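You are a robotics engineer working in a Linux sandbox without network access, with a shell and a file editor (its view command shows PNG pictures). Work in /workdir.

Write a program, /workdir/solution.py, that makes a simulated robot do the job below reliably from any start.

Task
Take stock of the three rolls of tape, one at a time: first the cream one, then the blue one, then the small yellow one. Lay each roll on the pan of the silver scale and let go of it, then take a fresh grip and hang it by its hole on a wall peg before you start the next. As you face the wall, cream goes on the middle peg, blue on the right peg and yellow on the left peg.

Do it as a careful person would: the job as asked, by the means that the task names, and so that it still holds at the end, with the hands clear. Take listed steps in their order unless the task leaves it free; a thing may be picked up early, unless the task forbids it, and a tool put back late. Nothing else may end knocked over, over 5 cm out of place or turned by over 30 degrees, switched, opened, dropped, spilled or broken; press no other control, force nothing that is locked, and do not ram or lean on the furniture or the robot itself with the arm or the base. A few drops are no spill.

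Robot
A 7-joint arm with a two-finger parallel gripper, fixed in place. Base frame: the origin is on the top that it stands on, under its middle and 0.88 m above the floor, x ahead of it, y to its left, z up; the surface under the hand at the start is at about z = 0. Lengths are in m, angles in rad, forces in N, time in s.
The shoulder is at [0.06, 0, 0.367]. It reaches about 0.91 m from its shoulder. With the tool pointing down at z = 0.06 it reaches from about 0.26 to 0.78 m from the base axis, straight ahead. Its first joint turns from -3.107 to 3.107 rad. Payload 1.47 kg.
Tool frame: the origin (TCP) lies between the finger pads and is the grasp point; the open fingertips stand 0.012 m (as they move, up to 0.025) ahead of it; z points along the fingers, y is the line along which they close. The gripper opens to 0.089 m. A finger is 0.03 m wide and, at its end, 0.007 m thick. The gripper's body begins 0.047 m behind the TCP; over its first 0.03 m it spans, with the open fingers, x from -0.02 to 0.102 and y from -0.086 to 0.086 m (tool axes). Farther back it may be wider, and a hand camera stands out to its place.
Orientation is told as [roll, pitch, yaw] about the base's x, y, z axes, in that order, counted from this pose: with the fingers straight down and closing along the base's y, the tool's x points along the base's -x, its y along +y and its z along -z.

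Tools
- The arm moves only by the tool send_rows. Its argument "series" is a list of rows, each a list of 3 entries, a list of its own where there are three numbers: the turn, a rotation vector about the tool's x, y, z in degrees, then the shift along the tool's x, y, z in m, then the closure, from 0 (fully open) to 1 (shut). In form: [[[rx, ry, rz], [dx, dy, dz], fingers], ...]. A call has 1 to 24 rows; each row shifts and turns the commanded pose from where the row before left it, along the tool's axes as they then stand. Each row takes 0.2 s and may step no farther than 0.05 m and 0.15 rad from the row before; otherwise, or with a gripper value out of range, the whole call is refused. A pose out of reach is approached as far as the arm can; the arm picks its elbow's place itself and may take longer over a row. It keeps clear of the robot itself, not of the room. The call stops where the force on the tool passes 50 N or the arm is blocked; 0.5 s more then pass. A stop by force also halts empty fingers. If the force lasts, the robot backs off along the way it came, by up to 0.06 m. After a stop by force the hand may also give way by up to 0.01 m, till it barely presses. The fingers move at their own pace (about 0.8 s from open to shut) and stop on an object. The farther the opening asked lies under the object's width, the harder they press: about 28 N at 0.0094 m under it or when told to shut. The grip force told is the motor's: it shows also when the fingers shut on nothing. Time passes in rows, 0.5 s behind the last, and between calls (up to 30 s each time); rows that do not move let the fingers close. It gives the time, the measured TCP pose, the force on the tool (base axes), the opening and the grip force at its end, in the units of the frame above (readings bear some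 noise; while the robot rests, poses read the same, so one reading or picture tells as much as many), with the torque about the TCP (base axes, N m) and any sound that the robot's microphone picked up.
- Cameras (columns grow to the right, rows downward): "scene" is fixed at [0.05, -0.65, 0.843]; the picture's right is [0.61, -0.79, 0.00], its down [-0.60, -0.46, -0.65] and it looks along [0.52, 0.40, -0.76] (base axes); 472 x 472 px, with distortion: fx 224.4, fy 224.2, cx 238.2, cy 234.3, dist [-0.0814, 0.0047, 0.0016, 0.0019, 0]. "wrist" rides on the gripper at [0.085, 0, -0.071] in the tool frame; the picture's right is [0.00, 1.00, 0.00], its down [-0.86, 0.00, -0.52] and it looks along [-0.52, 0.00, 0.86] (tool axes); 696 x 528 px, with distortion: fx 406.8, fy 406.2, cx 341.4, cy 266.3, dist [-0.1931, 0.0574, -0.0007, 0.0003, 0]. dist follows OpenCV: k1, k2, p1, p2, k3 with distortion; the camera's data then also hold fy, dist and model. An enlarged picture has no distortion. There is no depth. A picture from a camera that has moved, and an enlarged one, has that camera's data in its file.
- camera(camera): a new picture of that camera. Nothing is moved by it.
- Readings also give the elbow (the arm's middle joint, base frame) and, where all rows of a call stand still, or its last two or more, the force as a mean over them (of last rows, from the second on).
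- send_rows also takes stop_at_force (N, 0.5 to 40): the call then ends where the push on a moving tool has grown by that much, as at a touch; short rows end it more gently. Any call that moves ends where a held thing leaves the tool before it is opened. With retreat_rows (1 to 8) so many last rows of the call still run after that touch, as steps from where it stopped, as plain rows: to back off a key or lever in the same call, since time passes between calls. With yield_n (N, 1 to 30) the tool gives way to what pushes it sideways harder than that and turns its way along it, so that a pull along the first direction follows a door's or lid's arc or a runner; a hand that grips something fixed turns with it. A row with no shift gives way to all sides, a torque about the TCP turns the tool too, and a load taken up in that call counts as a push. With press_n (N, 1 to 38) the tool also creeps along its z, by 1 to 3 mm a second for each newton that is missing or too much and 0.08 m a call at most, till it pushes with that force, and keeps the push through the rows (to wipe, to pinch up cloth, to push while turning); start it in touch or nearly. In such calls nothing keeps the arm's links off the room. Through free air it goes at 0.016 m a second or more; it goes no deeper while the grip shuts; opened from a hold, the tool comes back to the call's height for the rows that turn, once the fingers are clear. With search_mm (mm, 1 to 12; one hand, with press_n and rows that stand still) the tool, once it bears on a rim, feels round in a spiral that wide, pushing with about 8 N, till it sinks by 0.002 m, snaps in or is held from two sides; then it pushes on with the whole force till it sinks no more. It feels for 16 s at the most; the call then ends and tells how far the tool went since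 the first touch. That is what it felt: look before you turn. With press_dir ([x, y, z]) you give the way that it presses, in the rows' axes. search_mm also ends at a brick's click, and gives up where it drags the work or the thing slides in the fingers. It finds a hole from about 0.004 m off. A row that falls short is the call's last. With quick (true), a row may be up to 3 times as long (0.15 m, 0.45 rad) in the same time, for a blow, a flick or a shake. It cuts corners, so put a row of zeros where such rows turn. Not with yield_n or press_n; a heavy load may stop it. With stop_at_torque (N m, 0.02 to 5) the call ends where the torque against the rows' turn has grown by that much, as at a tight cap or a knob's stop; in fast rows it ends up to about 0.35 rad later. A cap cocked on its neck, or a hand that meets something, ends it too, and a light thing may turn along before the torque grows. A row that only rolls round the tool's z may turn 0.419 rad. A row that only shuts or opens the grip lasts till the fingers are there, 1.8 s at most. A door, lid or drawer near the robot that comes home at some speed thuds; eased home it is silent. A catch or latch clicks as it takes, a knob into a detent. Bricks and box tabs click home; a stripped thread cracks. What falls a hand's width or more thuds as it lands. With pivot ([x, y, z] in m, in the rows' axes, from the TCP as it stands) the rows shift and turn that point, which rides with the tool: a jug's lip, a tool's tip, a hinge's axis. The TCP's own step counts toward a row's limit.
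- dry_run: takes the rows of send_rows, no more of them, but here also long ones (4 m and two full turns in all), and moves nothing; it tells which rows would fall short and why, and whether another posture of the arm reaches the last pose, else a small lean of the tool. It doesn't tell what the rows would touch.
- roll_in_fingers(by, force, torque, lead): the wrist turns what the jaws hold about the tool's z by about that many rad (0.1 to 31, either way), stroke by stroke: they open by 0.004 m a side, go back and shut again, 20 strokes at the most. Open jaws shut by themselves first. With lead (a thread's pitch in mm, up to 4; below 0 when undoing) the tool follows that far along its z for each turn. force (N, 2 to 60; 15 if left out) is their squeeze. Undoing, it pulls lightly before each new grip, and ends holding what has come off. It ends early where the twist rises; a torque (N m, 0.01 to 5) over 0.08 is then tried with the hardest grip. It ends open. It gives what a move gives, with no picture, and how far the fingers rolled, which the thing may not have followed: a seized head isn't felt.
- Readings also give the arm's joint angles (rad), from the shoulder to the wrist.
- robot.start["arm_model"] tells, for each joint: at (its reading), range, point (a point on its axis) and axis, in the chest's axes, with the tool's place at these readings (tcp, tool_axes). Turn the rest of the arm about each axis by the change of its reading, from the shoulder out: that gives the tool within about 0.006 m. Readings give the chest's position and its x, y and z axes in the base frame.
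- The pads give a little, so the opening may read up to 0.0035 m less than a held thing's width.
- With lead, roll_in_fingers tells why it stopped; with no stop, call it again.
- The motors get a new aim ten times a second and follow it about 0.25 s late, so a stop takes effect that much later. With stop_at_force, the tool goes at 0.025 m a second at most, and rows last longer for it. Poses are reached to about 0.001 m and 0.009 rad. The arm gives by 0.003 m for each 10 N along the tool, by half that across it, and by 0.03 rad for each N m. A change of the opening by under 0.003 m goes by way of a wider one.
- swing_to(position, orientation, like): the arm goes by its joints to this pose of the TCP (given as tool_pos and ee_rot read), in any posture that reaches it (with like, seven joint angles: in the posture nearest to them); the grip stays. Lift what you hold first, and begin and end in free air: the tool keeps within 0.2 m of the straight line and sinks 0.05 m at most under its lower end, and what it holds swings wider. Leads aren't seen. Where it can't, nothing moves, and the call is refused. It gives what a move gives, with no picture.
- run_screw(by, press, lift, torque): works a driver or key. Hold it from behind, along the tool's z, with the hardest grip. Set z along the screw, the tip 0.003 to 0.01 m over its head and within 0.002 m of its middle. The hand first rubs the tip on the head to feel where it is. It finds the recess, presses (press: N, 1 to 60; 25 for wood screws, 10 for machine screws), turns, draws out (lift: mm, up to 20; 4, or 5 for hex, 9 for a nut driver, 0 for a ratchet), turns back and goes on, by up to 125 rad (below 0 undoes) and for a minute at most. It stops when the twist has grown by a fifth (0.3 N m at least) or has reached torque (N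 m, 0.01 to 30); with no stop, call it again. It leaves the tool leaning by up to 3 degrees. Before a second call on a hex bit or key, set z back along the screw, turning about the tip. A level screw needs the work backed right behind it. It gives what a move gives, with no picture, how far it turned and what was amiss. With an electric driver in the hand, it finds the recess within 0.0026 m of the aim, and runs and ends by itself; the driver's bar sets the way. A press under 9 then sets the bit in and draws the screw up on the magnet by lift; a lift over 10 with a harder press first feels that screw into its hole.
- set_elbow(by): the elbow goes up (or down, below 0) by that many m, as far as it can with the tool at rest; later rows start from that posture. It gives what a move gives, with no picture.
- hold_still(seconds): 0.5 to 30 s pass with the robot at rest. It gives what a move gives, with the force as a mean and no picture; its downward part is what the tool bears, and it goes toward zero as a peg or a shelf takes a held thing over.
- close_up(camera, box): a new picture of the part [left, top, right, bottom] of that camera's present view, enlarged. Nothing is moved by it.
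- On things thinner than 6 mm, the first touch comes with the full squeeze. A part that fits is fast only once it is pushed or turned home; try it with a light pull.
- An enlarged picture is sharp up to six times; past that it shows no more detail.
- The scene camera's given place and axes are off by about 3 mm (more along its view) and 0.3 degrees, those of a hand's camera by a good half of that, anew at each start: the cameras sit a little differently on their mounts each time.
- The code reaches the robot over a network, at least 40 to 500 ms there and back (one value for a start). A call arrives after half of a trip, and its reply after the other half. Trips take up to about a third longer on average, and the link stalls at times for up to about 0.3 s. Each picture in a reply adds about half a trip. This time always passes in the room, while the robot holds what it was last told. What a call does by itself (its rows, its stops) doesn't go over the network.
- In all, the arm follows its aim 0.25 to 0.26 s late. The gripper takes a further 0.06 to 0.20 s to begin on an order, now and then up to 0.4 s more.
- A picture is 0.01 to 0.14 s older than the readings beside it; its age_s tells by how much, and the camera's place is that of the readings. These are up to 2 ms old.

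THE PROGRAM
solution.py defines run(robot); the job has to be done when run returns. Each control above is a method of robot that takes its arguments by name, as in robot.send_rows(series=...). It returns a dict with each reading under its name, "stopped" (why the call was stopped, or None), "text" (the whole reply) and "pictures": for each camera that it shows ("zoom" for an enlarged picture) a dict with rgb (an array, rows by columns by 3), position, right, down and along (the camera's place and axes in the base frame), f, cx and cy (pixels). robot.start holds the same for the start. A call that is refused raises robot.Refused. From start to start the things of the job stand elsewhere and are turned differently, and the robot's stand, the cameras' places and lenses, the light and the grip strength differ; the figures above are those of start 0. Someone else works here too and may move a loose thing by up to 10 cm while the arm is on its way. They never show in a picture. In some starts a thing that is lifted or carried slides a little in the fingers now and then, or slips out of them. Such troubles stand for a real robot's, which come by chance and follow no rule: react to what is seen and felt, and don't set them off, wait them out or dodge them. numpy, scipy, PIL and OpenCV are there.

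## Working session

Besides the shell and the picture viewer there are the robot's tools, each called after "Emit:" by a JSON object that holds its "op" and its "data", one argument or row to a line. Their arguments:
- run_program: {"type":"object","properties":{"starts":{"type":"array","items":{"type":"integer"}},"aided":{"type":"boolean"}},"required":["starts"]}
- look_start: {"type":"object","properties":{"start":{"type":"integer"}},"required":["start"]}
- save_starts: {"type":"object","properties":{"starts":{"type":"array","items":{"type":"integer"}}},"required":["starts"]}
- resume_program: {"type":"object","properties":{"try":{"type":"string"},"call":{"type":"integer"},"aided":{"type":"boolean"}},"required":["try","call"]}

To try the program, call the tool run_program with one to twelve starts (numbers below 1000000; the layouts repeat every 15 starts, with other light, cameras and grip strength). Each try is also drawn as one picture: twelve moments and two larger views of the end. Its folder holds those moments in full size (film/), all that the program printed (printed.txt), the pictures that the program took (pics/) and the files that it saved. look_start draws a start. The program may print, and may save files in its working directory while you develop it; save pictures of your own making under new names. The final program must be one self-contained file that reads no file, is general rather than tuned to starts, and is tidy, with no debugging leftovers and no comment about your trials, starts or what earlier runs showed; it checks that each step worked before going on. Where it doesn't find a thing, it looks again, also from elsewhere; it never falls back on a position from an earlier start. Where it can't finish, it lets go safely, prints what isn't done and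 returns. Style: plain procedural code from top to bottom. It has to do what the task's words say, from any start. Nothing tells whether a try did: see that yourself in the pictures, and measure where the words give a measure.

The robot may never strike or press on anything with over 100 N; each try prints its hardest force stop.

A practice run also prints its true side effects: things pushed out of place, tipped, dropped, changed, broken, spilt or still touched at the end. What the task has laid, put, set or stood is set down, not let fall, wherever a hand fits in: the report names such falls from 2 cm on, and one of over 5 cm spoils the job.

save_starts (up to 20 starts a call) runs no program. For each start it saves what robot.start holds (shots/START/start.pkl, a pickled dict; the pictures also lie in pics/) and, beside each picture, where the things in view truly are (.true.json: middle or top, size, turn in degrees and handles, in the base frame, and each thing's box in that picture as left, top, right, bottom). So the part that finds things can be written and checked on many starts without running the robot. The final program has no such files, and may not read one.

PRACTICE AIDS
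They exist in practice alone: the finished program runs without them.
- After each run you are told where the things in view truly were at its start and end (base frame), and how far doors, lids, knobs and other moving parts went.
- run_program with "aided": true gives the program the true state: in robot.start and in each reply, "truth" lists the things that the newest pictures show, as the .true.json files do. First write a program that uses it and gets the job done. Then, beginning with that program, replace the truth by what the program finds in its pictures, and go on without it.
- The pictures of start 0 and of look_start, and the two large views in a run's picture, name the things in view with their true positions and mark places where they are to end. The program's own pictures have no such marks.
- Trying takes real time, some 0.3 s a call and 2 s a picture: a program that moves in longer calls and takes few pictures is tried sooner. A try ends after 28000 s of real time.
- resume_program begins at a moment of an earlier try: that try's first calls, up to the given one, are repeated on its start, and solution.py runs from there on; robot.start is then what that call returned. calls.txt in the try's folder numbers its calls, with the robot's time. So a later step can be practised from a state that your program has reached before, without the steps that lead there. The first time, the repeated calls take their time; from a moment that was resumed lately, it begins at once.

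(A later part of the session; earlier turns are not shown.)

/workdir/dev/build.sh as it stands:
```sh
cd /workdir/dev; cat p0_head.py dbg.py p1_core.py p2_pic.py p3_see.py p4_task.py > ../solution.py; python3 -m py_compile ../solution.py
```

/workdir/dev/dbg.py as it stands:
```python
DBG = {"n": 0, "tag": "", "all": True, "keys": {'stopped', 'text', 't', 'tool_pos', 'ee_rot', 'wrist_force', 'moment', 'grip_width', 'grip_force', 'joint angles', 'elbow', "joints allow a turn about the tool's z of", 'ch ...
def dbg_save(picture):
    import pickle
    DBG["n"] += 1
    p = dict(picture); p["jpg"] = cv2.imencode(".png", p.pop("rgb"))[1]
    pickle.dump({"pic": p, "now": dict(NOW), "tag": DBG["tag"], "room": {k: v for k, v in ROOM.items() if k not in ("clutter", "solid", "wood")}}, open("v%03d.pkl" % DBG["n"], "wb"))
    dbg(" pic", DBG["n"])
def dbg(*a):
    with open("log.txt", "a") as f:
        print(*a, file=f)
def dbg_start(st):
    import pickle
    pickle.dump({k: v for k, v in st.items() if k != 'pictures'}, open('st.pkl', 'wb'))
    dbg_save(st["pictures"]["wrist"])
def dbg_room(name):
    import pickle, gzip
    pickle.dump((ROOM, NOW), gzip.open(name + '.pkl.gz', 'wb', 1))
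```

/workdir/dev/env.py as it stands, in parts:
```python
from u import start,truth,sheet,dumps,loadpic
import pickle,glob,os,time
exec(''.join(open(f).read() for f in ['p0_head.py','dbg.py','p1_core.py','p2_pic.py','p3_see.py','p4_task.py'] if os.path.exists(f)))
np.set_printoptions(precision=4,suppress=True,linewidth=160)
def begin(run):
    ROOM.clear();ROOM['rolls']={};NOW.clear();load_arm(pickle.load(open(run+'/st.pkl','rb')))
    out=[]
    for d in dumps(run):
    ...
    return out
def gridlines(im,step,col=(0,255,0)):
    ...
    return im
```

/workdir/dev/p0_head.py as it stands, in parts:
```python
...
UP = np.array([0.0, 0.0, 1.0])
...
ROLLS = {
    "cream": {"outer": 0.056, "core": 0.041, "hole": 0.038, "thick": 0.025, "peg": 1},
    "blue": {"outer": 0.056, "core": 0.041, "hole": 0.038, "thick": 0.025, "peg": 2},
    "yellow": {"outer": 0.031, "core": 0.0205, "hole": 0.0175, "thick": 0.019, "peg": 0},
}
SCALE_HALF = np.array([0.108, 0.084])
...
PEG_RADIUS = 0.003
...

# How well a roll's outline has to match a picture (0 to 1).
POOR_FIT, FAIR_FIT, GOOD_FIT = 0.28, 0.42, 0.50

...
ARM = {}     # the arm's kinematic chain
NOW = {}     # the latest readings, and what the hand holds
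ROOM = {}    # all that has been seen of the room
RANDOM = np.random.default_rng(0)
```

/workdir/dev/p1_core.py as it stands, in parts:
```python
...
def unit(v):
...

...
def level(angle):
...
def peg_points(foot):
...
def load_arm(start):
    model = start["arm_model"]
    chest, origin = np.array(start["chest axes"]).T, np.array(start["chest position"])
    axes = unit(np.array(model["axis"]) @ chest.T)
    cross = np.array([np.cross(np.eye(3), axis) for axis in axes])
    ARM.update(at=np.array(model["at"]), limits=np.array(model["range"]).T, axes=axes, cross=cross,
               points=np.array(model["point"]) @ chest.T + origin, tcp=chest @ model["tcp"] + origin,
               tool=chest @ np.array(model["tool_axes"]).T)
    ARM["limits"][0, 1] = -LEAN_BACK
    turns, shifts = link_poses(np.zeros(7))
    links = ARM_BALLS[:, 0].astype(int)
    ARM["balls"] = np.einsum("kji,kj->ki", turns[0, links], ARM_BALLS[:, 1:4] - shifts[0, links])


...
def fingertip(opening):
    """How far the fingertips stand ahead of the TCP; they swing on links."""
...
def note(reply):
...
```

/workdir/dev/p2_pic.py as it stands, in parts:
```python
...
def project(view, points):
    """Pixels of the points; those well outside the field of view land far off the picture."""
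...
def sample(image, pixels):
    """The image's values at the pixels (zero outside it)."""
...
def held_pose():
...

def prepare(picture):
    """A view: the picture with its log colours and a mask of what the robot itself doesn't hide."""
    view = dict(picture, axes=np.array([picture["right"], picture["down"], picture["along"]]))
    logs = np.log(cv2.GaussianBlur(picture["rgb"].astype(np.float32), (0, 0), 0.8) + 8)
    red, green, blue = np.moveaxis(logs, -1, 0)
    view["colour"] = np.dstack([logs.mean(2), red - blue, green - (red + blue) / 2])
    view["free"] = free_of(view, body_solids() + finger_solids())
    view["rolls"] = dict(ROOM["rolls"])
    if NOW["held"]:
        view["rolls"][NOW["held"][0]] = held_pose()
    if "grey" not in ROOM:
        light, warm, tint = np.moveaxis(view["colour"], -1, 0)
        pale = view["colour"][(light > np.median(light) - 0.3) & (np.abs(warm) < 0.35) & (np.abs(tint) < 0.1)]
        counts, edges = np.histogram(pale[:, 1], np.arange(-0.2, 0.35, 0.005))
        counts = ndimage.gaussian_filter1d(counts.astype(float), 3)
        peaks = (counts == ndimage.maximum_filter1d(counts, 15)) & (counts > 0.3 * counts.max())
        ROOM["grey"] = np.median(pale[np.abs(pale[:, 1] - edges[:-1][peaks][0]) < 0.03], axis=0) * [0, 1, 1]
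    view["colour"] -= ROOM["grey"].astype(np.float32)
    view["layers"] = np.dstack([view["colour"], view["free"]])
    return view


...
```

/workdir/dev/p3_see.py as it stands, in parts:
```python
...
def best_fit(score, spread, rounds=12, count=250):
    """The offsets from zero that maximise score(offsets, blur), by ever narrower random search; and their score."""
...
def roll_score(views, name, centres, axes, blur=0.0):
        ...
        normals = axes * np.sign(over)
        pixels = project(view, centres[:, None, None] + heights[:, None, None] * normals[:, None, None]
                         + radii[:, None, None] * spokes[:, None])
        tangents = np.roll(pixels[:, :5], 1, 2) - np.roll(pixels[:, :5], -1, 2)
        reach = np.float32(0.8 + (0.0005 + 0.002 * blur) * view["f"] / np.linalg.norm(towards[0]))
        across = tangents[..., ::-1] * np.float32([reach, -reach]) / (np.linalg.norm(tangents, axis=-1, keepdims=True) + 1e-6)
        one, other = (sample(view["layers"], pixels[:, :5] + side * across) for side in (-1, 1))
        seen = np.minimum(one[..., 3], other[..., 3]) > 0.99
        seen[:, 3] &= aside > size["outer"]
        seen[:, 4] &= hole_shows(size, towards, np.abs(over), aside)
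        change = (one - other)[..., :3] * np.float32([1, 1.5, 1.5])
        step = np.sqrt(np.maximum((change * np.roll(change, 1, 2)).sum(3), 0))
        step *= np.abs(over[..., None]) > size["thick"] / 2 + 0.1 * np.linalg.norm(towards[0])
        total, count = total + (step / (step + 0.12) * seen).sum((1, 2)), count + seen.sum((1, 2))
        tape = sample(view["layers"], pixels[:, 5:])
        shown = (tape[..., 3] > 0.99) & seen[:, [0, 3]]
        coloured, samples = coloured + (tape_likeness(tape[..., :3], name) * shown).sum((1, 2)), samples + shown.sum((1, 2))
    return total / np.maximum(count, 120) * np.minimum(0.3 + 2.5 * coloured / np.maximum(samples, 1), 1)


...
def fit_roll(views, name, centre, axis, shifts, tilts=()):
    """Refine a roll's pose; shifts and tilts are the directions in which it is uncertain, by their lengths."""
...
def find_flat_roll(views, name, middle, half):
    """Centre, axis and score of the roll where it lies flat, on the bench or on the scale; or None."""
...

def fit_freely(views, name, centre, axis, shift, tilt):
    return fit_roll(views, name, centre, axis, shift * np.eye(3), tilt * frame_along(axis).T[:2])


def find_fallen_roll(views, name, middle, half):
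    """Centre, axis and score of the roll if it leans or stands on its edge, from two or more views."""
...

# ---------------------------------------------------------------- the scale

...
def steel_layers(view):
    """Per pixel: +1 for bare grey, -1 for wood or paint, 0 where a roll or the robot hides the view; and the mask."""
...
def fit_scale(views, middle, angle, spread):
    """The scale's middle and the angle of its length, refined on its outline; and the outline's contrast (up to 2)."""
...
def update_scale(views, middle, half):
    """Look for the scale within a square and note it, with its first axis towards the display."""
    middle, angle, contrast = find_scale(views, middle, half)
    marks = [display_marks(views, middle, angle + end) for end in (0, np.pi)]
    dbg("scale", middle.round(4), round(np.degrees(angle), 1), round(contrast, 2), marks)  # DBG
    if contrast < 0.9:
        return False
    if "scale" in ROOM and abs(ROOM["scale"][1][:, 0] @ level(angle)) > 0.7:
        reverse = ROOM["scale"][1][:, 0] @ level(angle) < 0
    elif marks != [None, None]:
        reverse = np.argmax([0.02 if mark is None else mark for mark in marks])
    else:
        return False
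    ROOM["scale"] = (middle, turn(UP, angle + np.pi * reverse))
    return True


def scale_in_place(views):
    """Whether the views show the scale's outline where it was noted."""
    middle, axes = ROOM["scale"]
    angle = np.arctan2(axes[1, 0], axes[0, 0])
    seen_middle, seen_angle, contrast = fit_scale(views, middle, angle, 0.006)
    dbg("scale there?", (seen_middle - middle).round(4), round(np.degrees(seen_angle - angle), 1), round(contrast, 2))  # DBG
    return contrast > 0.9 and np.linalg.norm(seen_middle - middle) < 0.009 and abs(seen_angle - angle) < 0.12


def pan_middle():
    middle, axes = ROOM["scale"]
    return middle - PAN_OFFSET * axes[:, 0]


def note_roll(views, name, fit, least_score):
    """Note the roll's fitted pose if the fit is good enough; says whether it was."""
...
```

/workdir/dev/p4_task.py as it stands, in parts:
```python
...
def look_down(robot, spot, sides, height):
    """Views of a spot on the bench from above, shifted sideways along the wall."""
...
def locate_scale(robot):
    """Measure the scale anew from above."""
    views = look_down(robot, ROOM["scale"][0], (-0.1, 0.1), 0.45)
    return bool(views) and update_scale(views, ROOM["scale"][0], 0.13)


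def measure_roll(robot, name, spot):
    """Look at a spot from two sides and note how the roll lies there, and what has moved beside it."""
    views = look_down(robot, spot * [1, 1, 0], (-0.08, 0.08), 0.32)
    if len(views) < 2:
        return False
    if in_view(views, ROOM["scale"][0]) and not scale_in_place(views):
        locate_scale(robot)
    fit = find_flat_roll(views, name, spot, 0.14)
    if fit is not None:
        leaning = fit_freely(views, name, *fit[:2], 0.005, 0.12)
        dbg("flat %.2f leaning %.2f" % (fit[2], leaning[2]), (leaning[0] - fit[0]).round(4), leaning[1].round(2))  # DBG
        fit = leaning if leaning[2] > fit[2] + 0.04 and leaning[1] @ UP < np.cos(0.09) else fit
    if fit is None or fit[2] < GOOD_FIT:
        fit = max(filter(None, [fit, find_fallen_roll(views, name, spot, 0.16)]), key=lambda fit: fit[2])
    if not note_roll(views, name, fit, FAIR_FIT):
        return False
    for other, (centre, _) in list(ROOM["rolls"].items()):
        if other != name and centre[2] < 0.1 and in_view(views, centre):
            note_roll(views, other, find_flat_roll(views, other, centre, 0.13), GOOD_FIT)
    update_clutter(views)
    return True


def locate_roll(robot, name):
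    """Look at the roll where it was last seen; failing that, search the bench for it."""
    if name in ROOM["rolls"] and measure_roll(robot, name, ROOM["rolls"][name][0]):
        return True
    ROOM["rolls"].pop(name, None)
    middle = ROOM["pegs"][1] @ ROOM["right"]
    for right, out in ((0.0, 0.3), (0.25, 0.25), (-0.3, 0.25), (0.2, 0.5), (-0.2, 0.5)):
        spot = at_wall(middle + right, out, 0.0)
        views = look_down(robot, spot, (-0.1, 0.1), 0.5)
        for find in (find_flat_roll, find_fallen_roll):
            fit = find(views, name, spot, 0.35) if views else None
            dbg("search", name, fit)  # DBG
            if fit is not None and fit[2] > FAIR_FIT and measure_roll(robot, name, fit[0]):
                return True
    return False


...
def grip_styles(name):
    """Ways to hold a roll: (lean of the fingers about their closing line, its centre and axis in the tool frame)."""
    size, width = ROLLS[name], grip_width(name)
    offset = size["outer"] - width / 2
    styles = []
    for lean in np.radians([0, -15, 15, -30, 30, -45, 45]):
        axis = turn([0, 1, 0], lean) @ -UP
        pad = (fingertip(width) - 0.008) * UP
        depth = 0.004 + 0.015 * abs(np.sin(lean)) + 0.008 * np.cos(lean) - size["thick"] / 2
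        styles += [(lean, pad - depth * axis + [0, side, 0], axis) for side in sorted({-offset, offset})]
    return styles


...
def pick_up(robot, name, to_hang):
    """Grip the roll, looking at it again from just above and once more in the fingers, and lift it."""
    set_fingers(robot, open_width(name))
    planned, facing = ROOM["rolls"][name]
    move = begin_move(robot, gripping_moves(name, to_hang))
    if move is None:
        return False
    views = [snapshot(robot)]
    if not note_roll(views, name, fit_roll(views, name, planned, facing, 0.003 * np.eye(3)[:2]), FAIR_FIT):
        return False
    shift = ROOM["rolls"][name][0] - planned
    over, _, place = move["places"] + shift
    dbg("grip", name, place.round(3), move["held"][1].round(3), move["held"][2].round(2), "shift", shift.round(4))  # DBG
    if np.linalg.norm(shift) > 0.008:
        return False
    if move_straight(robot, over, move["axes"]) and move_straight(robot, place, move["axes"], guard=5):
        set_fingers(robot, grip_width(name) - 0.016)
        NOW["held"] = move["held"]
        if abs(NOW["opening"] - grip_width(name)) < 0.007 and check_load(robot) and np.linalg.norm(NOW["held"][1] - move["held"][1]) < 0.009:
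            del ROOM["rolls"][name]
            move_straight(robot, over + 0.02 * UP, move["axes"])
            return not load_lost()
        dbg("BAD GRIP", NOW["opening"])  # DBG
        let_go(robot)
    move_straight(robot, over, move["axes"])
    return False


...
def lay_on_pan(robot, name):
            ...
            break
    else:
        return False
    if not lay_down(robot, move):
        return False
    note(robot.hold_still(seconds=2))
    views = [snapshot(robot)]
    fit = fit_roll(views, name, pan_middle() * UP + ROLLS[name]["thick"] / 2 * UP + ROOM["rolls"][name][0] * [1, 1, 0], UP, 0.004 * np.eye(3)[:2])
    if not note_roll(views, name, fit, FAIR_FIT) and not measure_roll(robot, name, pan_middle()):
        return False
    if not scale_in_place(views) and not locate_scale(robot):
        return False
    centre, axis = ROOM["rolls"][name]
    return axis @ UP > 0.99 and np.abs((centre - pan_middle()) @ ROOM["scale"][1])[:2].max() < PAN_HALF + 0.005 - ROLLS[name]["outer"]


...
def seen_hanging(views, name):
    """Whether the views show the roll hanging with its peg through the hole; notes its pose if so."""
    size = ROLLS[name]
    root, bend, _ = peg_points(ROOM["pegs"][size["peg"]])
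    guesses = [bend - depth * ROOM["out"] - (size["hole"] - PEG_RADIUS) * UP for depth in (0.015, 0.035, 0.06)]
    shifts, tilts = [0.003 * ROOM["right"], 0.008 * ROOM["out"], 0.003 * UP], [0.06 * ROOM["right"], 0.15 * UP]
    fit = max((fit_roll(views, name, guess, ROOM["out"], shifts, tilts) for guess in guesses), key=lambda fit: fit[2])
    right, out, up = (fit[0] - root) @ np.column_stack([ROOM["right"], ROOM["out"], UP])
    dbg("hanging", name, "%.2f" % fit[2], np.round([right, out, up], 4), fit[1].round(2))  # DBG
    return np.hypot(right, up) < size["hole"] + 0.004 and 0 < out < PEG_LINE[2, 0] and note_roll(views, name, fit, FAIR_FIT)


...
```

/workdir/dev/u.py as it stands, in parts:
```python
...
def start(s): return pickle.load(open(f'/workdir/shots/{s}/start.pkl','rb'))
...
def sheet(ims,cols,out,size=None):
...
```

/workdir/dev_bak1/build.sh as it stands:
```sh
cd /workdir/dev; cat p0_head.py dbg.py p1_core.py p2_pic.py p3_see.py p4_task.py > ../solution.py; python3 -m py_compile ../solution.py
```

View /tmp/a.png

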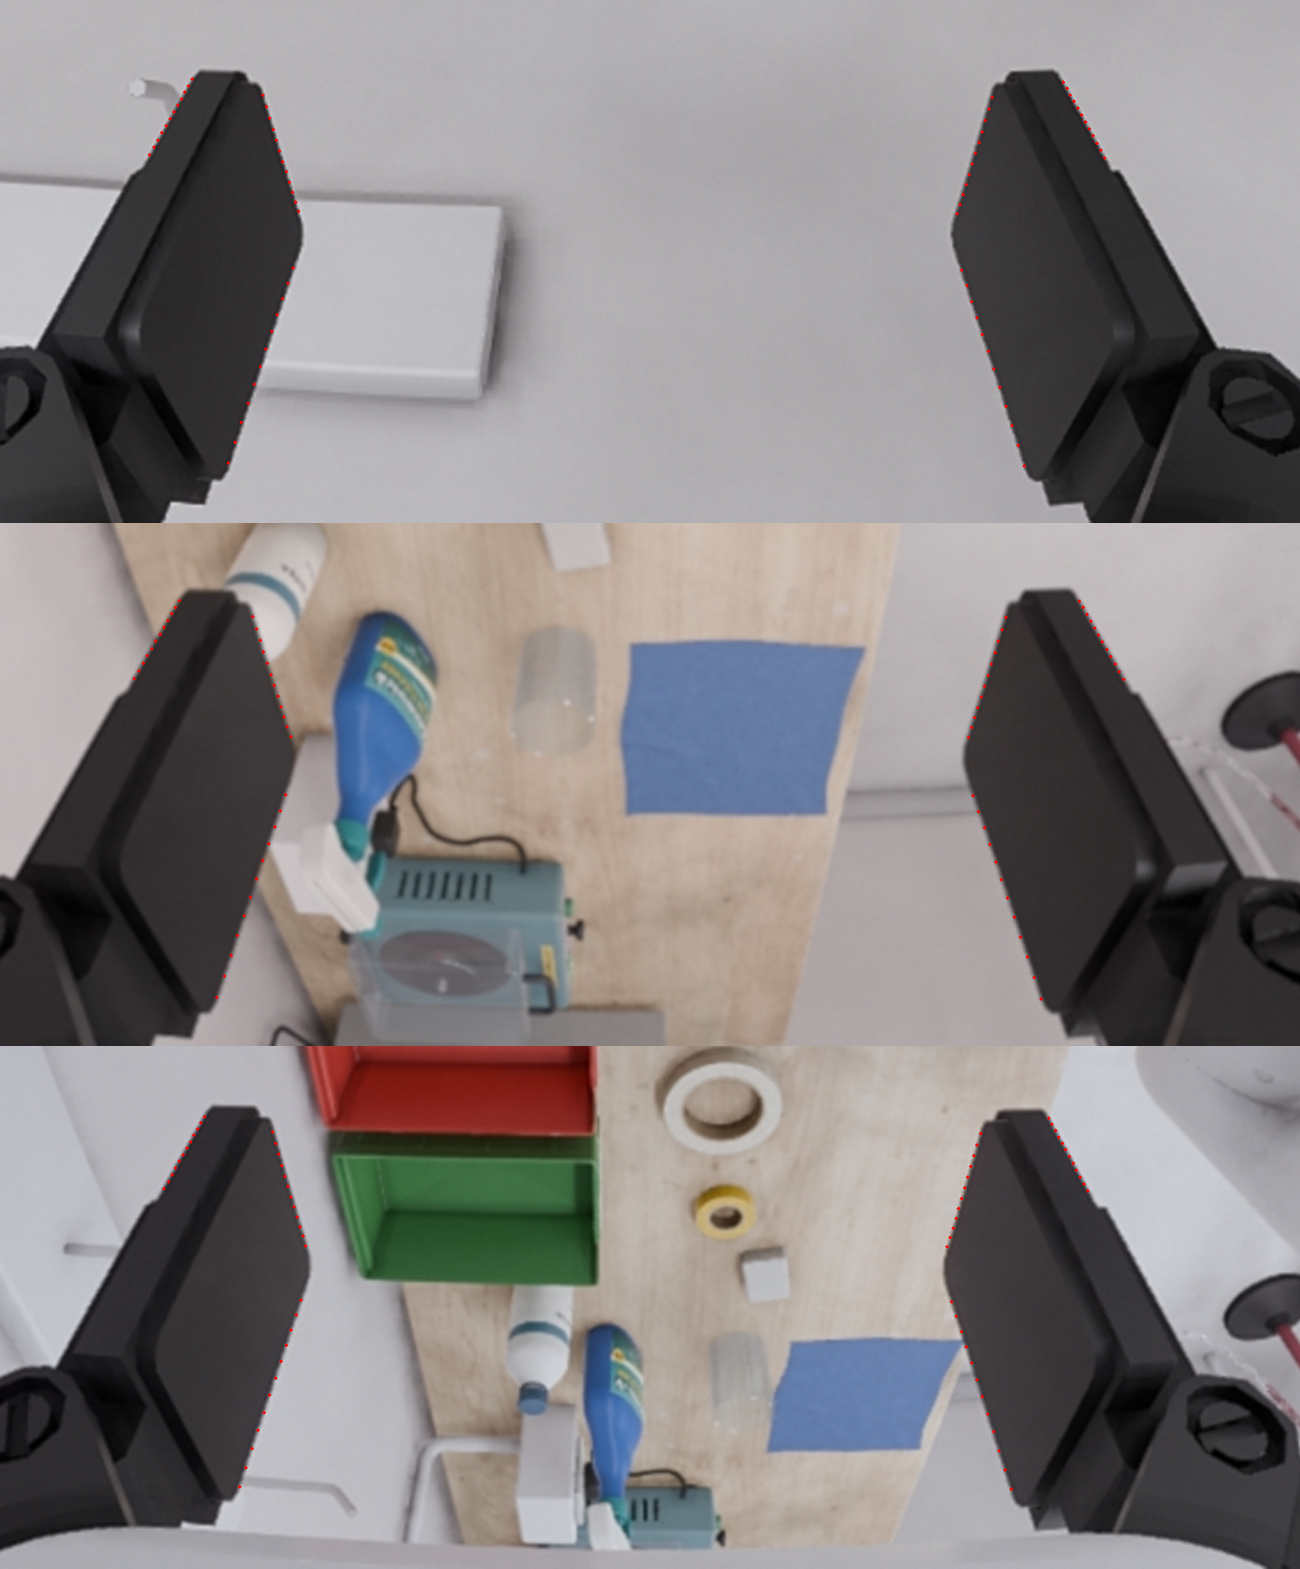

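```bash
cd /workdir/dev; python3 - <<'E'
s=open('p2_pic.py').read()
s=s.replace('''    view = dict(picture, axes=np.array([picture["right"], picture["down"], picture["along"]]))
''','''    view = dict(picture, axes=np.array([picture["right"], picture["down"], picture["along"]]))
    if "camera error" not in ARM:
        ARM["camera error"] = camera_error(view)
    view["position"] = picture["position"] + NOW["axes"] @ ARM["camera error"]
''')
s=s.replace('''def prepare(picture):''','''def camera_error(view):
    """How far the hand camera sits from its given place, in tool axes, measured on the outline of the open pads."""
    gap, tip = NOW["opening"] / 2 + 0.001, fingertip(NOW["opening"])
    corners = np.array([[0.015, gap + 0.007, tip - 0.018], [0.015, gap + 0.007, tip], [0.015, gap, tip],
                        [-0.015, gap, tip], [-0.015, gap, tip - 0.040]])
    edges = np.linspace(corners[[0, 2, 3]], corners[[1, 3, 4]], 16, axis=1)[:, 2:-2]
    edges = np.vstack([edges, edges * [1, -1, 1]])
    light = view["rgb"].mean(2, dtype=np.float32)

    def score(errors, blur):
        pixels = project(view, NOW["place"] + (edges - errors[:, None, None]) @ NOW["axes"].T)
        across = unit(pixels[:, :, -1:] - pixels[:, :, :1])[..., ::-1] * [1, -1] * (1 + 5 * blur)
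        one, other = sample(light, pixels + across), sample(light, pixels - across)
        return (np.abs(one - other) / (np.maximum(one, other) + 1)).mean((1, 2))

    error, contrast = best_fit(score, [0.002] * 3)
    dbg("camera error", (1000 * error).round(1), round(float(contrast), 2))  # DBG
    return error if contrast > 0.2 and np.linalg.norm(error) < 0.012 else np.zeros(3)


def prepare(picture):''')
open('p2_pic.py','w').write(s)
s=open('p1_core.py').read()
s=s.replace('''    ARM.update(at=np.array(model["at"])''','''    ARM.clear()
    ARM.update(at=np.array(model["at"])''')
open('p1_core.py','w').write(s)
E
cat > t15.py <<'E'
from env import *
def setup(s):
    st=start(s);ROOM.clear();ROOM['rolls']={};NOW.clear();load_arm(st);NOW['held']=None
    DBG['all']=False;note(st);return prepare(st['pictures']['wrist'])
R=[]
for s in range(55): setup(s);R.append(ARM['camera error'])
print(1000*np.mean(R,0),1000*np.std(R,0),1000*np.abs(R).max(0))
for s in (17,13):
    V=begin(f'../runs/011_start{s}');print(s,1000*ARM['camera error'])
    P=np.array([(v['position']-v['now']['place'])@v['now']['axes'] for v in V]);print(1000*P.mean(0),1000*P.std(0))
    A=np.array([Rotation.from_matrix((v['axes']@v['now']['axes']).T@(V[0]['axes']@V[0]['now']['axes'])).as_rotvec() for v in V]);print(A.std(0))
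    # the error from later pictures with wide open fingers
    for v in V[:10]:
        NOW.update(v['now']);print((1000*camera_error(v)).round(1),end=' ')
    print()
E
python3 t15.py
```

```text
[0.5846 0.3518 0.6045] [1.6226 1.0968 2.0446] [4.0732 2.5153 4.676 ]
17 [ 4.0664  0.6683 -4.6598]
[ 89.1893   0.8433 -75.914 ] [0.4686 0.6749 0.5205]
[0.0023 0.0022 0.0021]
[ 0. -0. -0.] [-1.  -1.   0.8] [-1.   0.7 -0.6] [-1.  -1.1 -0.5] [-0.7 -0.7 -0.5] [-0.1 -1.   0.3] [-1.8 -0.  -1.7] [-0.9 -0.6 -1.2] [-0.  -0.8 -0.9] [-1.3 -0.8 -1.5] 
13 [-1.4819  0.7497  2.1857]
[ 83.2598   0.6284 -69.5069] [0.6194 0.6758 0.6817]
[0.0017 0.0012 0.0014]
[-0.  0. -0.] [ 0.7 -0.6 -0.3] [1.  0.  0.4] [-0.6  0.2 -0.2] [ 0.6 -0.2 -0.1] [1.7 0.6 0.4] [ 1.7 -0.5 -0.5] [ 1.7 -0.5 -0.6] [ 1.9 -0.2  0.3] [ 1.1 -1.6 -1.7] 
```

```bash
cd /workdir/runs; python3 - <<'E'
import re,glob,collections
import numpy as np
D=collections.defaultdict(list)
for f in sorted(glob.glob('011_*/log.txt')):
    prev=''
    for l in open(f):
        m=re.match(r'roll (\w+) .*\), ([0-9.-]+)\)',l)
        if m and not prev.startswith('hanging'): D['roll',m[1]].append(float(m[2]))
        m=re.match(r'(hanging|load) (\w+) ([0-9.]+)',l)
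        if m: D[m[1],m[2]].append(float(m[3]))
        m=re.match(r'scale there\? .* ([0-9.]+)$',l)
        if m: D['scale?',''].append(float(m[1]))
        m=re.match(r'scale \[.*\] [0-9.-]+ ([0-9.]+) ',l)
        if m: D['scale',''].append(float(m[1]))
        prev=l
for k,v in sorted(D.items()): print(k,len(v),sorted(v)[:10],np.median(v))
E
grep -h "^pegs" 011_*/log.txt; sed -n 147,150p 011_start18/log.txt; grep -A14 -m1 "== blue" 011_start14/log.txt | grep -v "^  t" ; grep -A40 -m1 "== blue" 011_start14/log.txt | grep -E "^roll|^==|^grip"
```

```text
('hanging', 'blue') 16 [0.7, 0.72, 0.72, 0.73, 0.73, 0.73, 0.74, 0.75, 0.75, 0.75] 0.75
('hanging', 'cream') 16 [0.48, 0.49, 0.49, 0.5, 0.52, 0.54, 0.54, 0.54, 0.55, 0.55] 0.545
('hanging', 'yellow') 16 [0.71, 0.72, 0.73, 0.73, 0.74, 0.74, 0.75, 0.75, 0.75, 0.76] 0.75
('load', 'blue') 33 [0.63, 0.68, 0.68, 0.68, 0.7, 0.71, 0.71, 0.72, 0.72, 0.73] 0.75
('load', 'cream') 34 [0.52, 0.53, 0.54, 0.55, 0.55, 0.55, 0.55, 0.56, 0.57, 0.57] 0.61
('load', 'yellow') 33 [0.74, 0.75, 0.75, 0.75, 0.76, 0.76, 0.76, 0.77, 0.77, 0.77] 0.78
('roll', 'blue') 49 [0.08, 0.56, 0.65, 0.66, 0.67, 0.71, 0.71, 0.71, 0.73, 0.73] 0.79
('roll', 'cream') 40 [0.51, 0.51, 0.52, 0.57, 0.57, 0.58, 0.59, 0.59, 0.6, 0.6] 0.62
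('roll', 'yellow') 51 [0.63, 0.64, 0.64, 0.65, 0.66, 0.66, 0.67, 0.68, 0.68, 0.69] 0.74
('scale', '') 12 [1.0, 1.08, 1.16, 1.32, 1.47, 1.52, 1.59, 1.6, 1.62, 1.66] 1.5550000000000002
('scale?', '') 71 [0.62, 0.7, 1.01, 1.07, 1.19, 1.23, 1.25, 1.26, 1.29, 1.35] 1.7
pegs [-0.2472  0.0112  0.4399  0.2008] [[0.056 0.057 0.06 ]]
pegs [-0.2472  0.0112  0.4399  0.2008] [[0.064 0.062 0.067]]
pegs [-0.2487  0.0038  0.4364  0.2025] [[0.056 0.058 0.03 ]]
pegs [-0.2488  0.0086  0.4398  0.2008] [[0.062 0.06  0.067]]
pegs [0.4483 0.0079 0.4434 0.1974] [[0.061 0.052 0.02 ]]
pegs [0.4505 0.0064 0.4439 0.1979] [[0.056 0.034 0.039]]
pegs [-0.2034  0.0053  0.4381  0.1984] [[0.025 0.061 0.07 ]]
pegs [-0.2027  0.0052  0.4377  0.1991] [[0.049 0.06  0.068]]
pegs [-0.2499  0.0063  0.4403  0.1984] [[0.055 0.053 0.03 ]]
pegs [-0.2504  0.0064  0.4401  0.1994] [[0.061 0.059 0.064]]
pegs [-0.2509  0.0076  0.44    0.2021] [[0.029 0.056 0.03 ]]
pegs [-0.2497  0.0149  0.4394  0.2008] [[0.047 0.052 0.063]]
pegs [-0.2499  0.0027  0.4379  0.2001] [[0.027 0.066 0.071]]
pegs [-0.2502  0.0047  0.4392  0.1996] [[0.059 0.059 0.067]]
pegs [ 4.498e-01 -1.000e-04  4.392e-01  2.010e-01] [[0.018 0.036 0.048]]
pegs [0.4497 0.0077 0.4399 0.2001] [[0.066 0.055 0.054]]
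flat 0.80 leaning 0.81 [ 0.0004 -0.0002  0.0016] [0.02 0.04 1.  ]
roll blue (array([ 0.0045, -0.2146,  0.0125]), array([0., 0., 1.]), 0.8)
roll yellow (array([0.5694, 0.0473, 0.0095]), array([0., 0., 1.]), 0.73)
  t 173.2 [0.0425, -0.3077, 0.2334] 0.0451 [0.6, -0.5, -0.5]  ['mean force']
== blue 
 pic 22
 pic 23
scale there? [-0.0012  0.      0.    ] -0.7 1.88
flat 0.80 leaning 0.81 [-0.0002  0.0003 -0.0007] [0.01 0.06 1.  ]
roll blue (array([ 0.073 , -0.2976,  0.0125]), array([0., 0., 1.]), 0.8)
move 0 of 96 cost 0.57 [-1.25, 0.12, -0.34, 2.74, 0.13, 0.29, 2.21] room 0.040
 pic 24
roll blue (array([ 0.0736, -0.2981,  0.0125]), array([0., 0., 1.]), 0.08)
== blue 
roll blue (array([ 0.073 , -0.2976,  0.0125]), array([0., 0., 1.]), 0.8)
roll blue (array([ 0.0736, -0.2981,  0.0125]), array([0., 0., 1.]), 0.08)
== blue 
roll blue (array([ 0.0153, -0.3124,  0.0125]), array([0., 0., 1.]), 0.82)
roll blue (array([ 0.0151, -0.3127,  0.0125]), array([0., 0., 1.]), 0.8)
grip blue [-0.017 -0.345  0.029] [0.    0.045 0.016] [ 0.  0. -1.] shift [-0.0001 -0.0003  0.    ]
```

```bash
cd /workdir/runs; for d in 011_* 009_*; do awk -v d=$d '/^ pic/{p=$2} /^scale/{print d, p, $0}' $d/log.txt; done | python3 -c "
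import sys,re
for l in sys.stdin:
    m=re.search(r'there\? .* ([0-9.]+)$',l) or re.search(r'scale \[.*?\] [0-9.-]+ ([0-9.]+) ',l)
    if m and float(m[1])<1.3: print(l.strip()[:150])
"
```

```text
011_start13 15 scale there? [0.0024 0.0123 0.    ] 1.5 0.7
011_start13 17 scale [0.2792 0.0327 0.018 ] 0.2 1.0 [np.float32(0.0023270915), np.float32(0.041523606)]
011_start13 24 scale there? [ 0.0002 -0.0025  0.    ] -1.8 1.07
011_start13 27 scale there? [0.0023 0.013  0.    ] -1.3 0.62
011_start13 29 scale [0.2783 0.0327 0.018 ] -0.5 1.16 [None, np.float32(0.03424097)]
011_start13 30 scale there? [ 0.0023 -0.0061  0.    ] 0.4 1.25
011_start13 41 scale [0.2789 0.0328 0.018 ] 1.3 1.08 [np.float32(0.0023475194), np.float32(0.035335455)]
011_start13 42 scale there? [0.0006 0.0039 0.    ] -1.4 1.23
011_start16 15 scale there? [-0.0027 -0.0014  0.    ] -0.2 1.26
011_start17 32 scale there? [0.0018 0.0051 0.    ] -0.3 1.29
011_start3 25 scale there? [0.0044 0.0017 0.    ] -3.5 1.19
011_start5 25 scale there? [ 0.0216 -0.0006  0.    ] -0.3 1.01
009_start0 25 scale [ 0.1604 -0.4722  0.018 ] 87.8 1.09 [None, None]
009_start0 26 scale [ 0.1603 -0.4707  0.018 ] 90.4 1.08 [None, None]
009_start1 15 scale [0.4695 0.1603 0.018 ] 0.8 1.15 [None, None]
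009_start1 16 scale [0.4675 0.1591 0.018 ] 1.6 1.14 [None, None]
009_start1 17 scale [0.468  0.1594 0.018 ] -0.6 0.78 [None, None]
009_start1 26 scale [0.4678 0.1622 0.018 ] -0.5 1.02 [None, None]
009_start10 15 scale [ 0.4614 -0.2377  0.018 ] 135.0 0.94 [None, None]
009_start10 16 scale [ 0.4592 -0.2341  0.018 ] 133.7 0.91 [None, None]
009_start10 18 scale [ 0.4693 -0.2452  0.018 ] 134.9 1.02 [None, None]
009_start10 26 scale [ 0.469  -0.2427  0.018 ] 132.2 0.94 [None, None]
009_start10 33 scale [ 0.4709 -0.2109  0.018 ] 45.6 1.26 [None, None]
009_start11 15 scale [ 0.2321 -0.1902  0.018 ] 178.3 1.03 [None, np.float32(0.009565362)]
009_start11 27 scale [ 0.2309 -0.1936  0.018 ] 2.5 1.24 [None, None]
009_start12 13 scale [ 0.2851 -0.2089  0.018 ] 176.3 0.83 [None, None]
009_start12 22 scale [ 0.262  -0.1958  0.018 ] 80.1 0.79 [None, np.float32(0.026549626)]
009_start12 23 scale [ 0.267  -0.3032  0.018 ] 105.5 0.25 [None, None]
009_start3 34 scale [ 0.2806 -0.0831  0.018 ] -3.7 1.29 [None, None]
009_start4 15 scale [0.265  0.0396 0.018 ] 42.5 1.1 [None, None]
009_start4 26 scale [0.258  0.0385 0.018 ] 43.7 1.1 [None, None]
009_start4 40 scale [0.264  0.0363 0.018 ] 41.9 1.25 [None, None]
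009_start6 17 scale [ 0.2119 -0.1622  0.018 ] 179.6 1.22 [None, np.float32(0.009992391)]
009_start6 27 scale [ 0.2139 -0.1587  0.018 ] 176.5 1.26 [None, np.float32(0.011598661)]
009_start6 41 scale [ 0.2123 -0.1601  0.018 ] -2.3 1.29 [None, None]
009_start7 28 scale [ 0.2852 -0.1017  0.018 ] 176.3 1.24 [None, None]
009_start9 25 scale [ 0.3038 -0.132   0.018 ] 93.8 0.96 [None, None]
009_start9 35 scale [ 0.3137 -0.1272  0.018 ] 96.3 0.9 [np.float32(0.0026386667), None]
009_start9 38 scale [ 0.304  -0.0897  0.018 ] 91.6 0.94 [np.float32(0.0021575103), None]
009_start9 39 scale [ 0.3047 -0.0927  0.018 ] 89.1 0.92 [None, np.float32(0.003389262)]
```

```bash
cd /workdir/dev; python3 - <<'E'
s=open('p3_see.py').read()
s=s.replace("""        step *= np.abs(over[..., None]) > size["thick"] / 2 + 0.1 * np.linalg.norm(towards[0])
""","")
s=s.replace("""        seen[:, 3] &= aside""","""        seen[:, :3] &= np.abs(over[..., None]) > size["thick"] / 2
        seen[:, 3] &= aside""")
open('p3_see.py','w').write(s)
E
cat > v3.py <<'E'
import sys
from env import *
ims=[]
for spec in sys.argv[1:]:
    run,ns=spec.split(':');V=begin('../runs/'+run)
    for n in ns.split(','):
        v=V[int(n)-1];im=v['rgb'].copy();v['rolls']=dict(v['room']['rolls'])
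        if v['now']['held']:
            NOW.update(v['now']);v['rolls'][NOW['held'][0]]=held_pose()
        L=steel_layers(v);g=np.clip(128+127*L[...,0],0,255).astype(np.uint8);g=np.dstack([g,g,g]);g[L[...,1]==0]=(0,0,120)
        if 'scale' in v['room']:
            m,a=v['room']['scale'];P=m+(np.array([[1,1],[1,-1],[-1,-1],[-1,1]])*SCALE_HALF)@a[:,:2].T
            P=np.vstack([np.linspace(P[i],P[(i+1)%4],10) for i in range(4)])
            for I in (im,g): cv2.polylines(I,[np.round(project(v,P)).astype(np.int32)],True,(255,0,0),1)
        cv2.putText(im,run+' '+n,(5,20),0,.7,(255,0,255),2);ims+=[im,g]
sheet(ims,4,'/tmp/a.png',size=420)
E
python3 v3.py 011_start13:15,16,17,27,28,29 011_start5:25 011_start3:25
```

```text
(no output)
```

View /tmp/a.png

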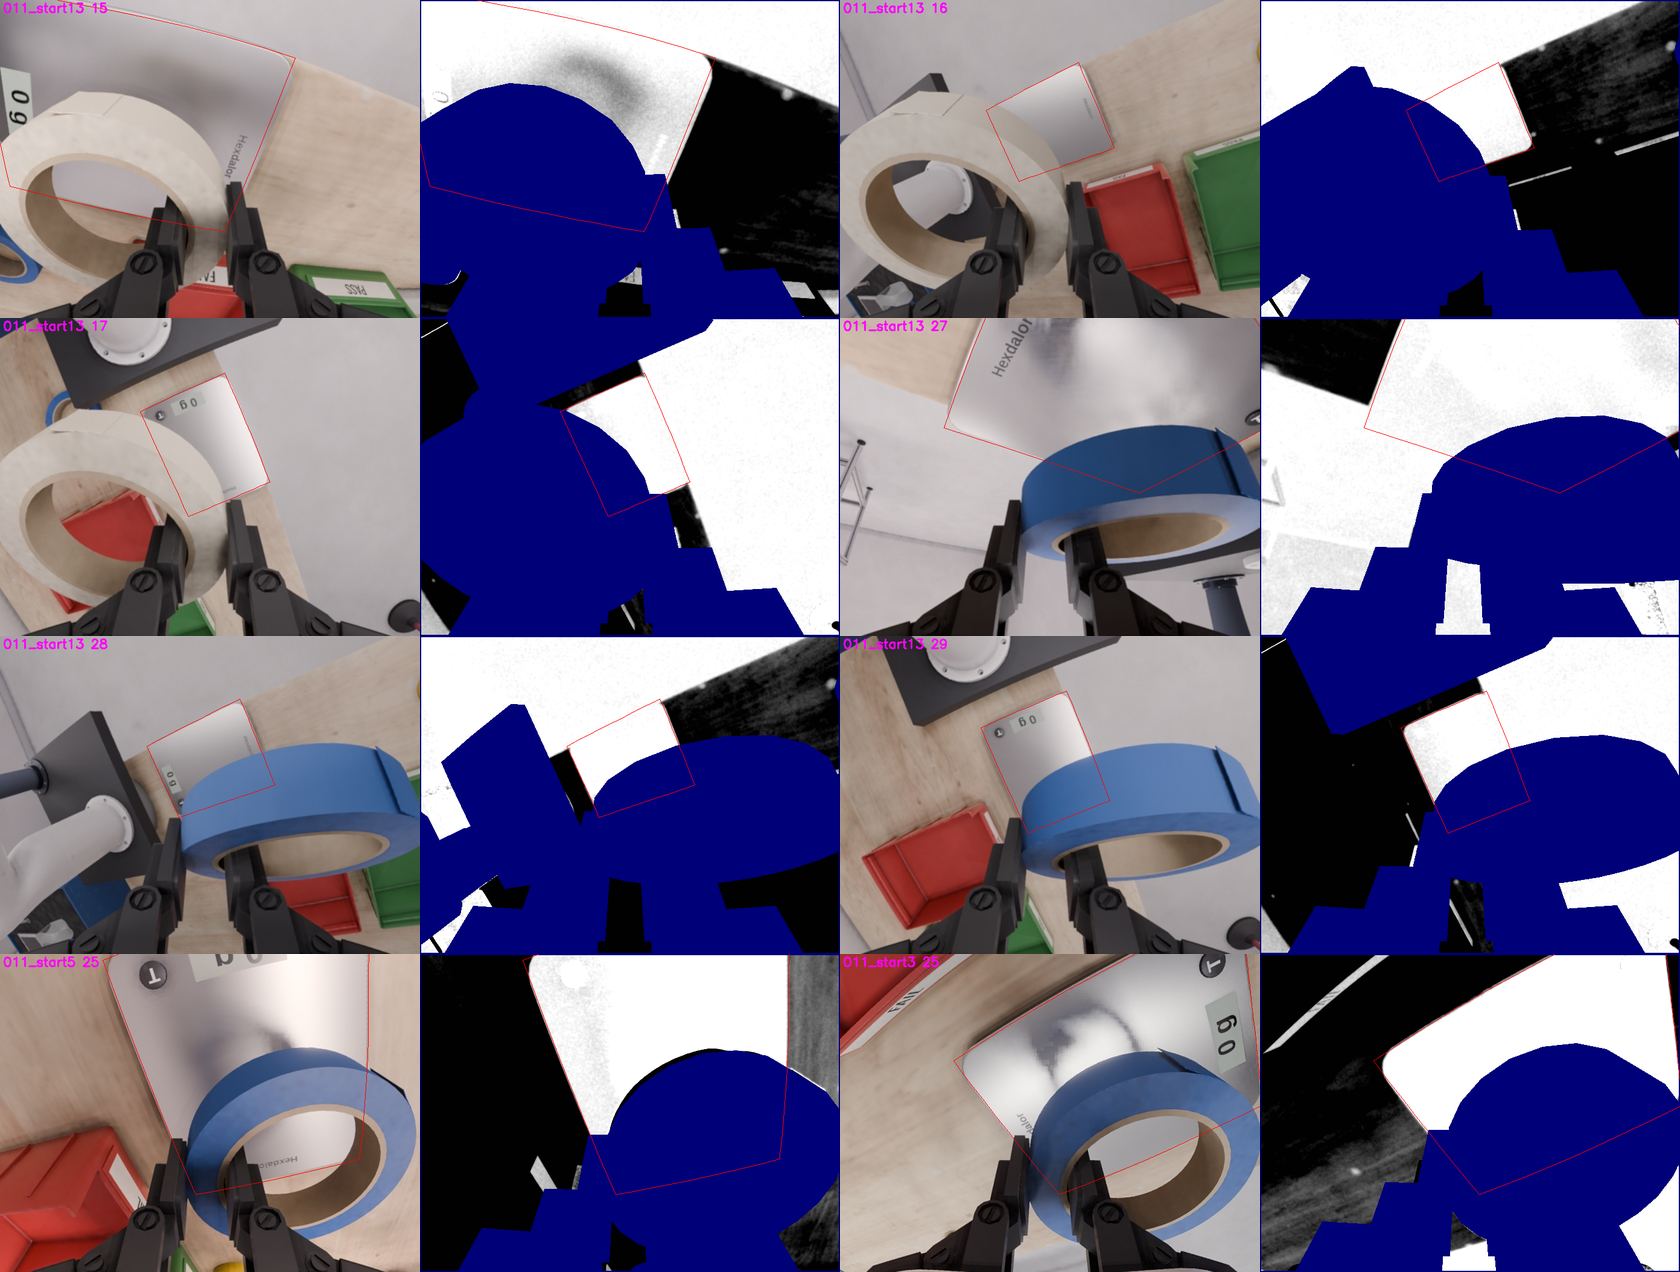

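```bash
cd /workdir/dev; python3 - <<'E'
s=open('p3_see.py').read()
a=s.index('def scale_in_place');b=s.index('def pan_middle')
s=s[:a]+'''def scale_in_place(views):
    """Whether the views show the scale's outline where it was noted, and not clearly better anywhere near."""
    middle, axes = ROOM["scale"]
    noted, nearby = (fit_scale(views, middle, np.arctan2(axes[1, 0], axes[0, 0]), spread)[2] for spread in (0.0005, 0.02))
    dbg("scale there? %.2f %.2f" % (noted, nearby))  # DBG
    return noted > max(0.45, nearby - 0.3)


'''+s[b:]
a=s.index('def fit_freely');b=s.index('# ---------------------------------------------------------------- the scale')
s=s[:a].rstrip()+'\n\n\n'+s[b:]
open('p3_see.py','w').write(s)
E
cat > t16.py <<'E'
from env import *
from multiprocessing import Pool
import re
def job(s):
    run=f'../runs/011_start{s}';V=begin(run);L=open(run+'/log.txt').read().split('\n');out=[];p=0
    for l in L:
        if l.startswith(' pic'): p=int(l.split()[1])
        if l.startswith('scale there'):
            v=V[p-1];views=[v]
            ROOM.update({k:v['room'][k] for k in ('out','right','wall','scale')})
            v['rolls']=dict(v['room']['rolls'])
            if v['now']['held']: NOW.update(v['now']);v['rolls'][NOW['held'][0]]=held_pose()
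            m,a=ROOM['scale'];an=np.arctan2(a[1,0],a[0,0])
            f=lambda m,sp:fit_scale(views,m,an,sp)[2]
            r=[]
            for k in range(4):
                ROOM['scale']=(m+RANDOM.uniform(.03,.1)*level(RANDOM.uniform(0,7)),a);r.append(int(scale_in_place(views)))
            out.append(f"{p}{'h' if v['now']['held'] else ''}:{f(m,.0005):.2f}/{f(m,.02):.2f}({sum(r)})")
    # empty pegs
    h=[]
    for v in V[6:10]:
        ROOM.update(pegs=V[12]['room']['pegs'])
        for name,size in ROLLS.items():
            root,bend,_=peg_points(ROOM['pegs'][size['peg']])
            gs=[bend-d*ROOM['out']-(size['hole']-PEG_RADIUS)*UP for d in (.015,.035,.06)]
            sh,ti=[.003*ROOM['right'],.008*ROOM['out'],.003*UP],[.06*ROOM['right'],.15*UP]
            h.append(max(fit_roll([v],name,g,ROOM['out'],sh,ti)[2] for g in gs))
    return f'{s} '+' '.join(out)+'\n    empty '+str(np.reshape(h,(-1,3)).max(0).round(2))
for o in Pool(2).map(job,[3,5,13,14,16,17,18,19]): print(o)
E
python3 t16.py
```

```text
3 12:1.76/1.77(0) 15h:1.74/1.71(0) 16:1.86/1.86(0) 25h:1.44/1.43(0) 26:1.80/1.82(0) 35h:1.75/1.76(0) 36:1.86/1.87(0)
    empty [0.07 0.02 0.03]
5 12:1.40/1.41(0) 15h:1.49/1.60(0) 16:1.82/1.81(0) 22:1.28/1.45(0) 25h:0.93/1.01(1) 28:1.66/1.67(0) 34:0.70/0.74(0) 37h:1.70/1.69(0) 38:1.79/1.79(0)
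    empty [0.06 0.01 0.02]
13 12:1.21/1.44(0) 15h:0.58/0.68(0) 18:1.50/1.50(0) 24:0.36/0.48(0) 27h:0.56/0.58(0) 30:1.24/1.25(0) 39h:1.30/1.62(0) 42:1.38/1.47(0)
    empty [0.06 0.02 0.02]
14 12:1.64/1.83(0) 15h:1.90/1.94(0) 16:1.92/1.94(0) 23:1.87/1.89(0) 26:1.64/1.89(0) 29h:1.81/1.95(0) 30:1.90/1.94(0) 39h:1.88/1.96(0) 40:1.65/1.94(0)
    empty [0.07 0.02 0.02]
16 12:1.36/1.49(0) 15h:1.29/1.38(0) 16:1.61/1.57(0) 23:0.91/0.98(0) 26h:1.40/1.45(0) 27:1.75/1.80(0) 31:1.59/1.80(0) 37:0.64/0.76(0) 40h:1.57/1.79(0) 41:1.59/1.82(0)
    empty [0.07 0.01 0.02]
17 12:1.44/1.50(0) 15h:1.64/1.73(0) 16:1.70/1.78(0) 25h:1.70/1.70(0) 26:1.78/1.79(0) 32:0.00/0.29(0) 35h:1.81/1.82(0) 36:1.85/1.86(0)
    empty [0.07 0.02 0.02]
18 12:1.71/1.80(0) 15h:1.72/1.83(0) 16:1.85/1.86(0) 22:1.68/1.78(0) 25:1.70/1.76(0) 28h:1.46/1.75(0) 29:1.59/1.87(0) 35:1.25/1.25(0) 38h:1.83/1.83(0) 39h:1.81/1.81(0) 40:1.81/1.82(0)
    empty [0.07 0.02 0.02]
19 12:1.81/1.87(0) 15h:1.42/1.64(0) 16:1.55/1.97(0) 22:1.63/1.68(0) 25h:1.45/1.45(0) 26:1.93/1.94(0) 32:1.91/1.97(0) 35h:1.21/1.92(0) 36:1.82/1.94(0)
    empty [0.07 0.02 0.02]
```

```bash
cd /workdir/dev; python3 - <<'E'
def sub(f,*pairs):
    s=open(f).read()
    for a,b in pairs:
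        assert s.count(a)==1,(f,a,s.count(a))
        s=s.replace(a,b)
    open(f,'w').write(s)
sub('p3_see.py',("for spread in (0.0005, 0.02))","for spread in (0.002, 0.02))"),("if contrast < 0.9:","if contrast < 0.8:"))
sub('p0_head.py',("""# How well a roll's outline has to match a picture (0 to 1).
POOR_FIT, FAIR_FIT, GOOD_FIT = 0.28, 0.42, 0.50""","""# How well a roll's outline has to match a picture (0 to 1): to confirm it, to find it, to look no further.
POOR_FIT, FAIR_FIT, GOOD_FIT = 0.28, 0.40, 0.50"""))
sub('p4_task.py',
('''    """Measure the scale anew from above."""
    views = look_down(robot, ROOM["scale"][0], (-0.1, 0.1), 0.45)
    return bool(views) and update_scale(views, ROOM["scale"][0], 0.13)
''','''    """Measure the scale anew from above, from more sides if need be."""
    views = []
    for sides, height in (((-0.1, 0.1), 0.45), ((0.22, -0.22), 0.55)):
        views += look_down(robot, ROOM["scale"][0], sides, height)
        if views and update_scale(views, ROOM["scale"][0], 0.13):
            return True
    return False
'''),
('''        leaning = fit_freely(views, name, *fit[:2], 0.005, 0.12)
''','''        leaning = fit_roll(views, name, *fit[:2], 0.005 * np.eye(3), 0.12 * np.eye(3)[:2])
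'''),
('''    if fit is None or fit[2] < GOOD_FIT:
        fit = max(filter(None, [fit, find_fallen_roll(views, name, spot, 0.16)]), key=lambda fit: fit[2])
''',''),
('''        for find in (find_flat_roll, find_fallen_roll):
            fit = find(views, name, spot, 0.35) if views else None
            dbg("search", name, fit)  # DBG
            if fit is not None and fit[2] > FAIR_FIT and measure_roll(robot, name, fit[0]):
                return True
''','''        fit = find_flat_roll(views, name, spot, 0.35)
        dbg("search", name, fit)  # DBG
        if fit is not None and fit[2] > POOR_FIT and measure_roll(robot, name, fit[0]):
            return True
'''),
("[0, -15, 15, -30, 30, -45, 45]","[0, -15, 15, -30, 30, -45]"),
("0.003 * np.eye(3)[:2]), FAIR_FIT)","0.003 * np.eye(3)[:2]), POOR_FIT)"),
("if not note_roll(views, name, fit, FAIR_FIT) and not measure_roll","if not note_roll(views, name, fit, POOR_FIT) and not measure_roll"),
("and note_roll(views, name, fit, FAIR_FIT)","and note_roll(views, name, fit, POOR_FIT)"),
)
E
sh build.sh; cat > rep.py <<'E'
import sys,glob,re,numpy as np
for d in sorted(glob.glob('/workdir/runs/%s_*'%sys.argv[1])):
    L=open(d+'/log.txt').read().split('\n');t=[l for l in L if l.startswith('  t ')][-1].split()[1]
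    low=[l for l in L if l.startswith('lowered')]
    z=[re.search(r'\[(.*?)\]',l)[1].split()[2] for l in low]
    ev=[l[:int(sys.argv[2]) if len(sys.argv)>2 else 34].strip() for l in L if re.match('refused|off plan|no way|no move|no room|BAD|SLIPPED|PUT|HANG|search|dry',l)]
    ev=[e[:7] if e.startswith('refused') else e for e in ev]
    cam=[l[13:] for l in L if l.startswith('camera error')][0]
    sc=[float(m[1]) for l in L for m in [re.match(r'(?:roll cream .*\), |hanging cream |load cream )([0-9.]+)',l)] if m]
    fs=[l for l in L if l.startswith('  t ') and 'stopped in' in l and 'force' in l]
    print(d[14:],t,cam,'low',' '.join(z),'| picks',sum(l.startswith('==') for l in L),'touch',len(fs),'scale',sum(l.startswith('scale [') for l in L),'cream>=%.2f'%min(sc),'|',ev,open(d+'/printed.txt').read().strip())
E
```

```text
(no output)
```

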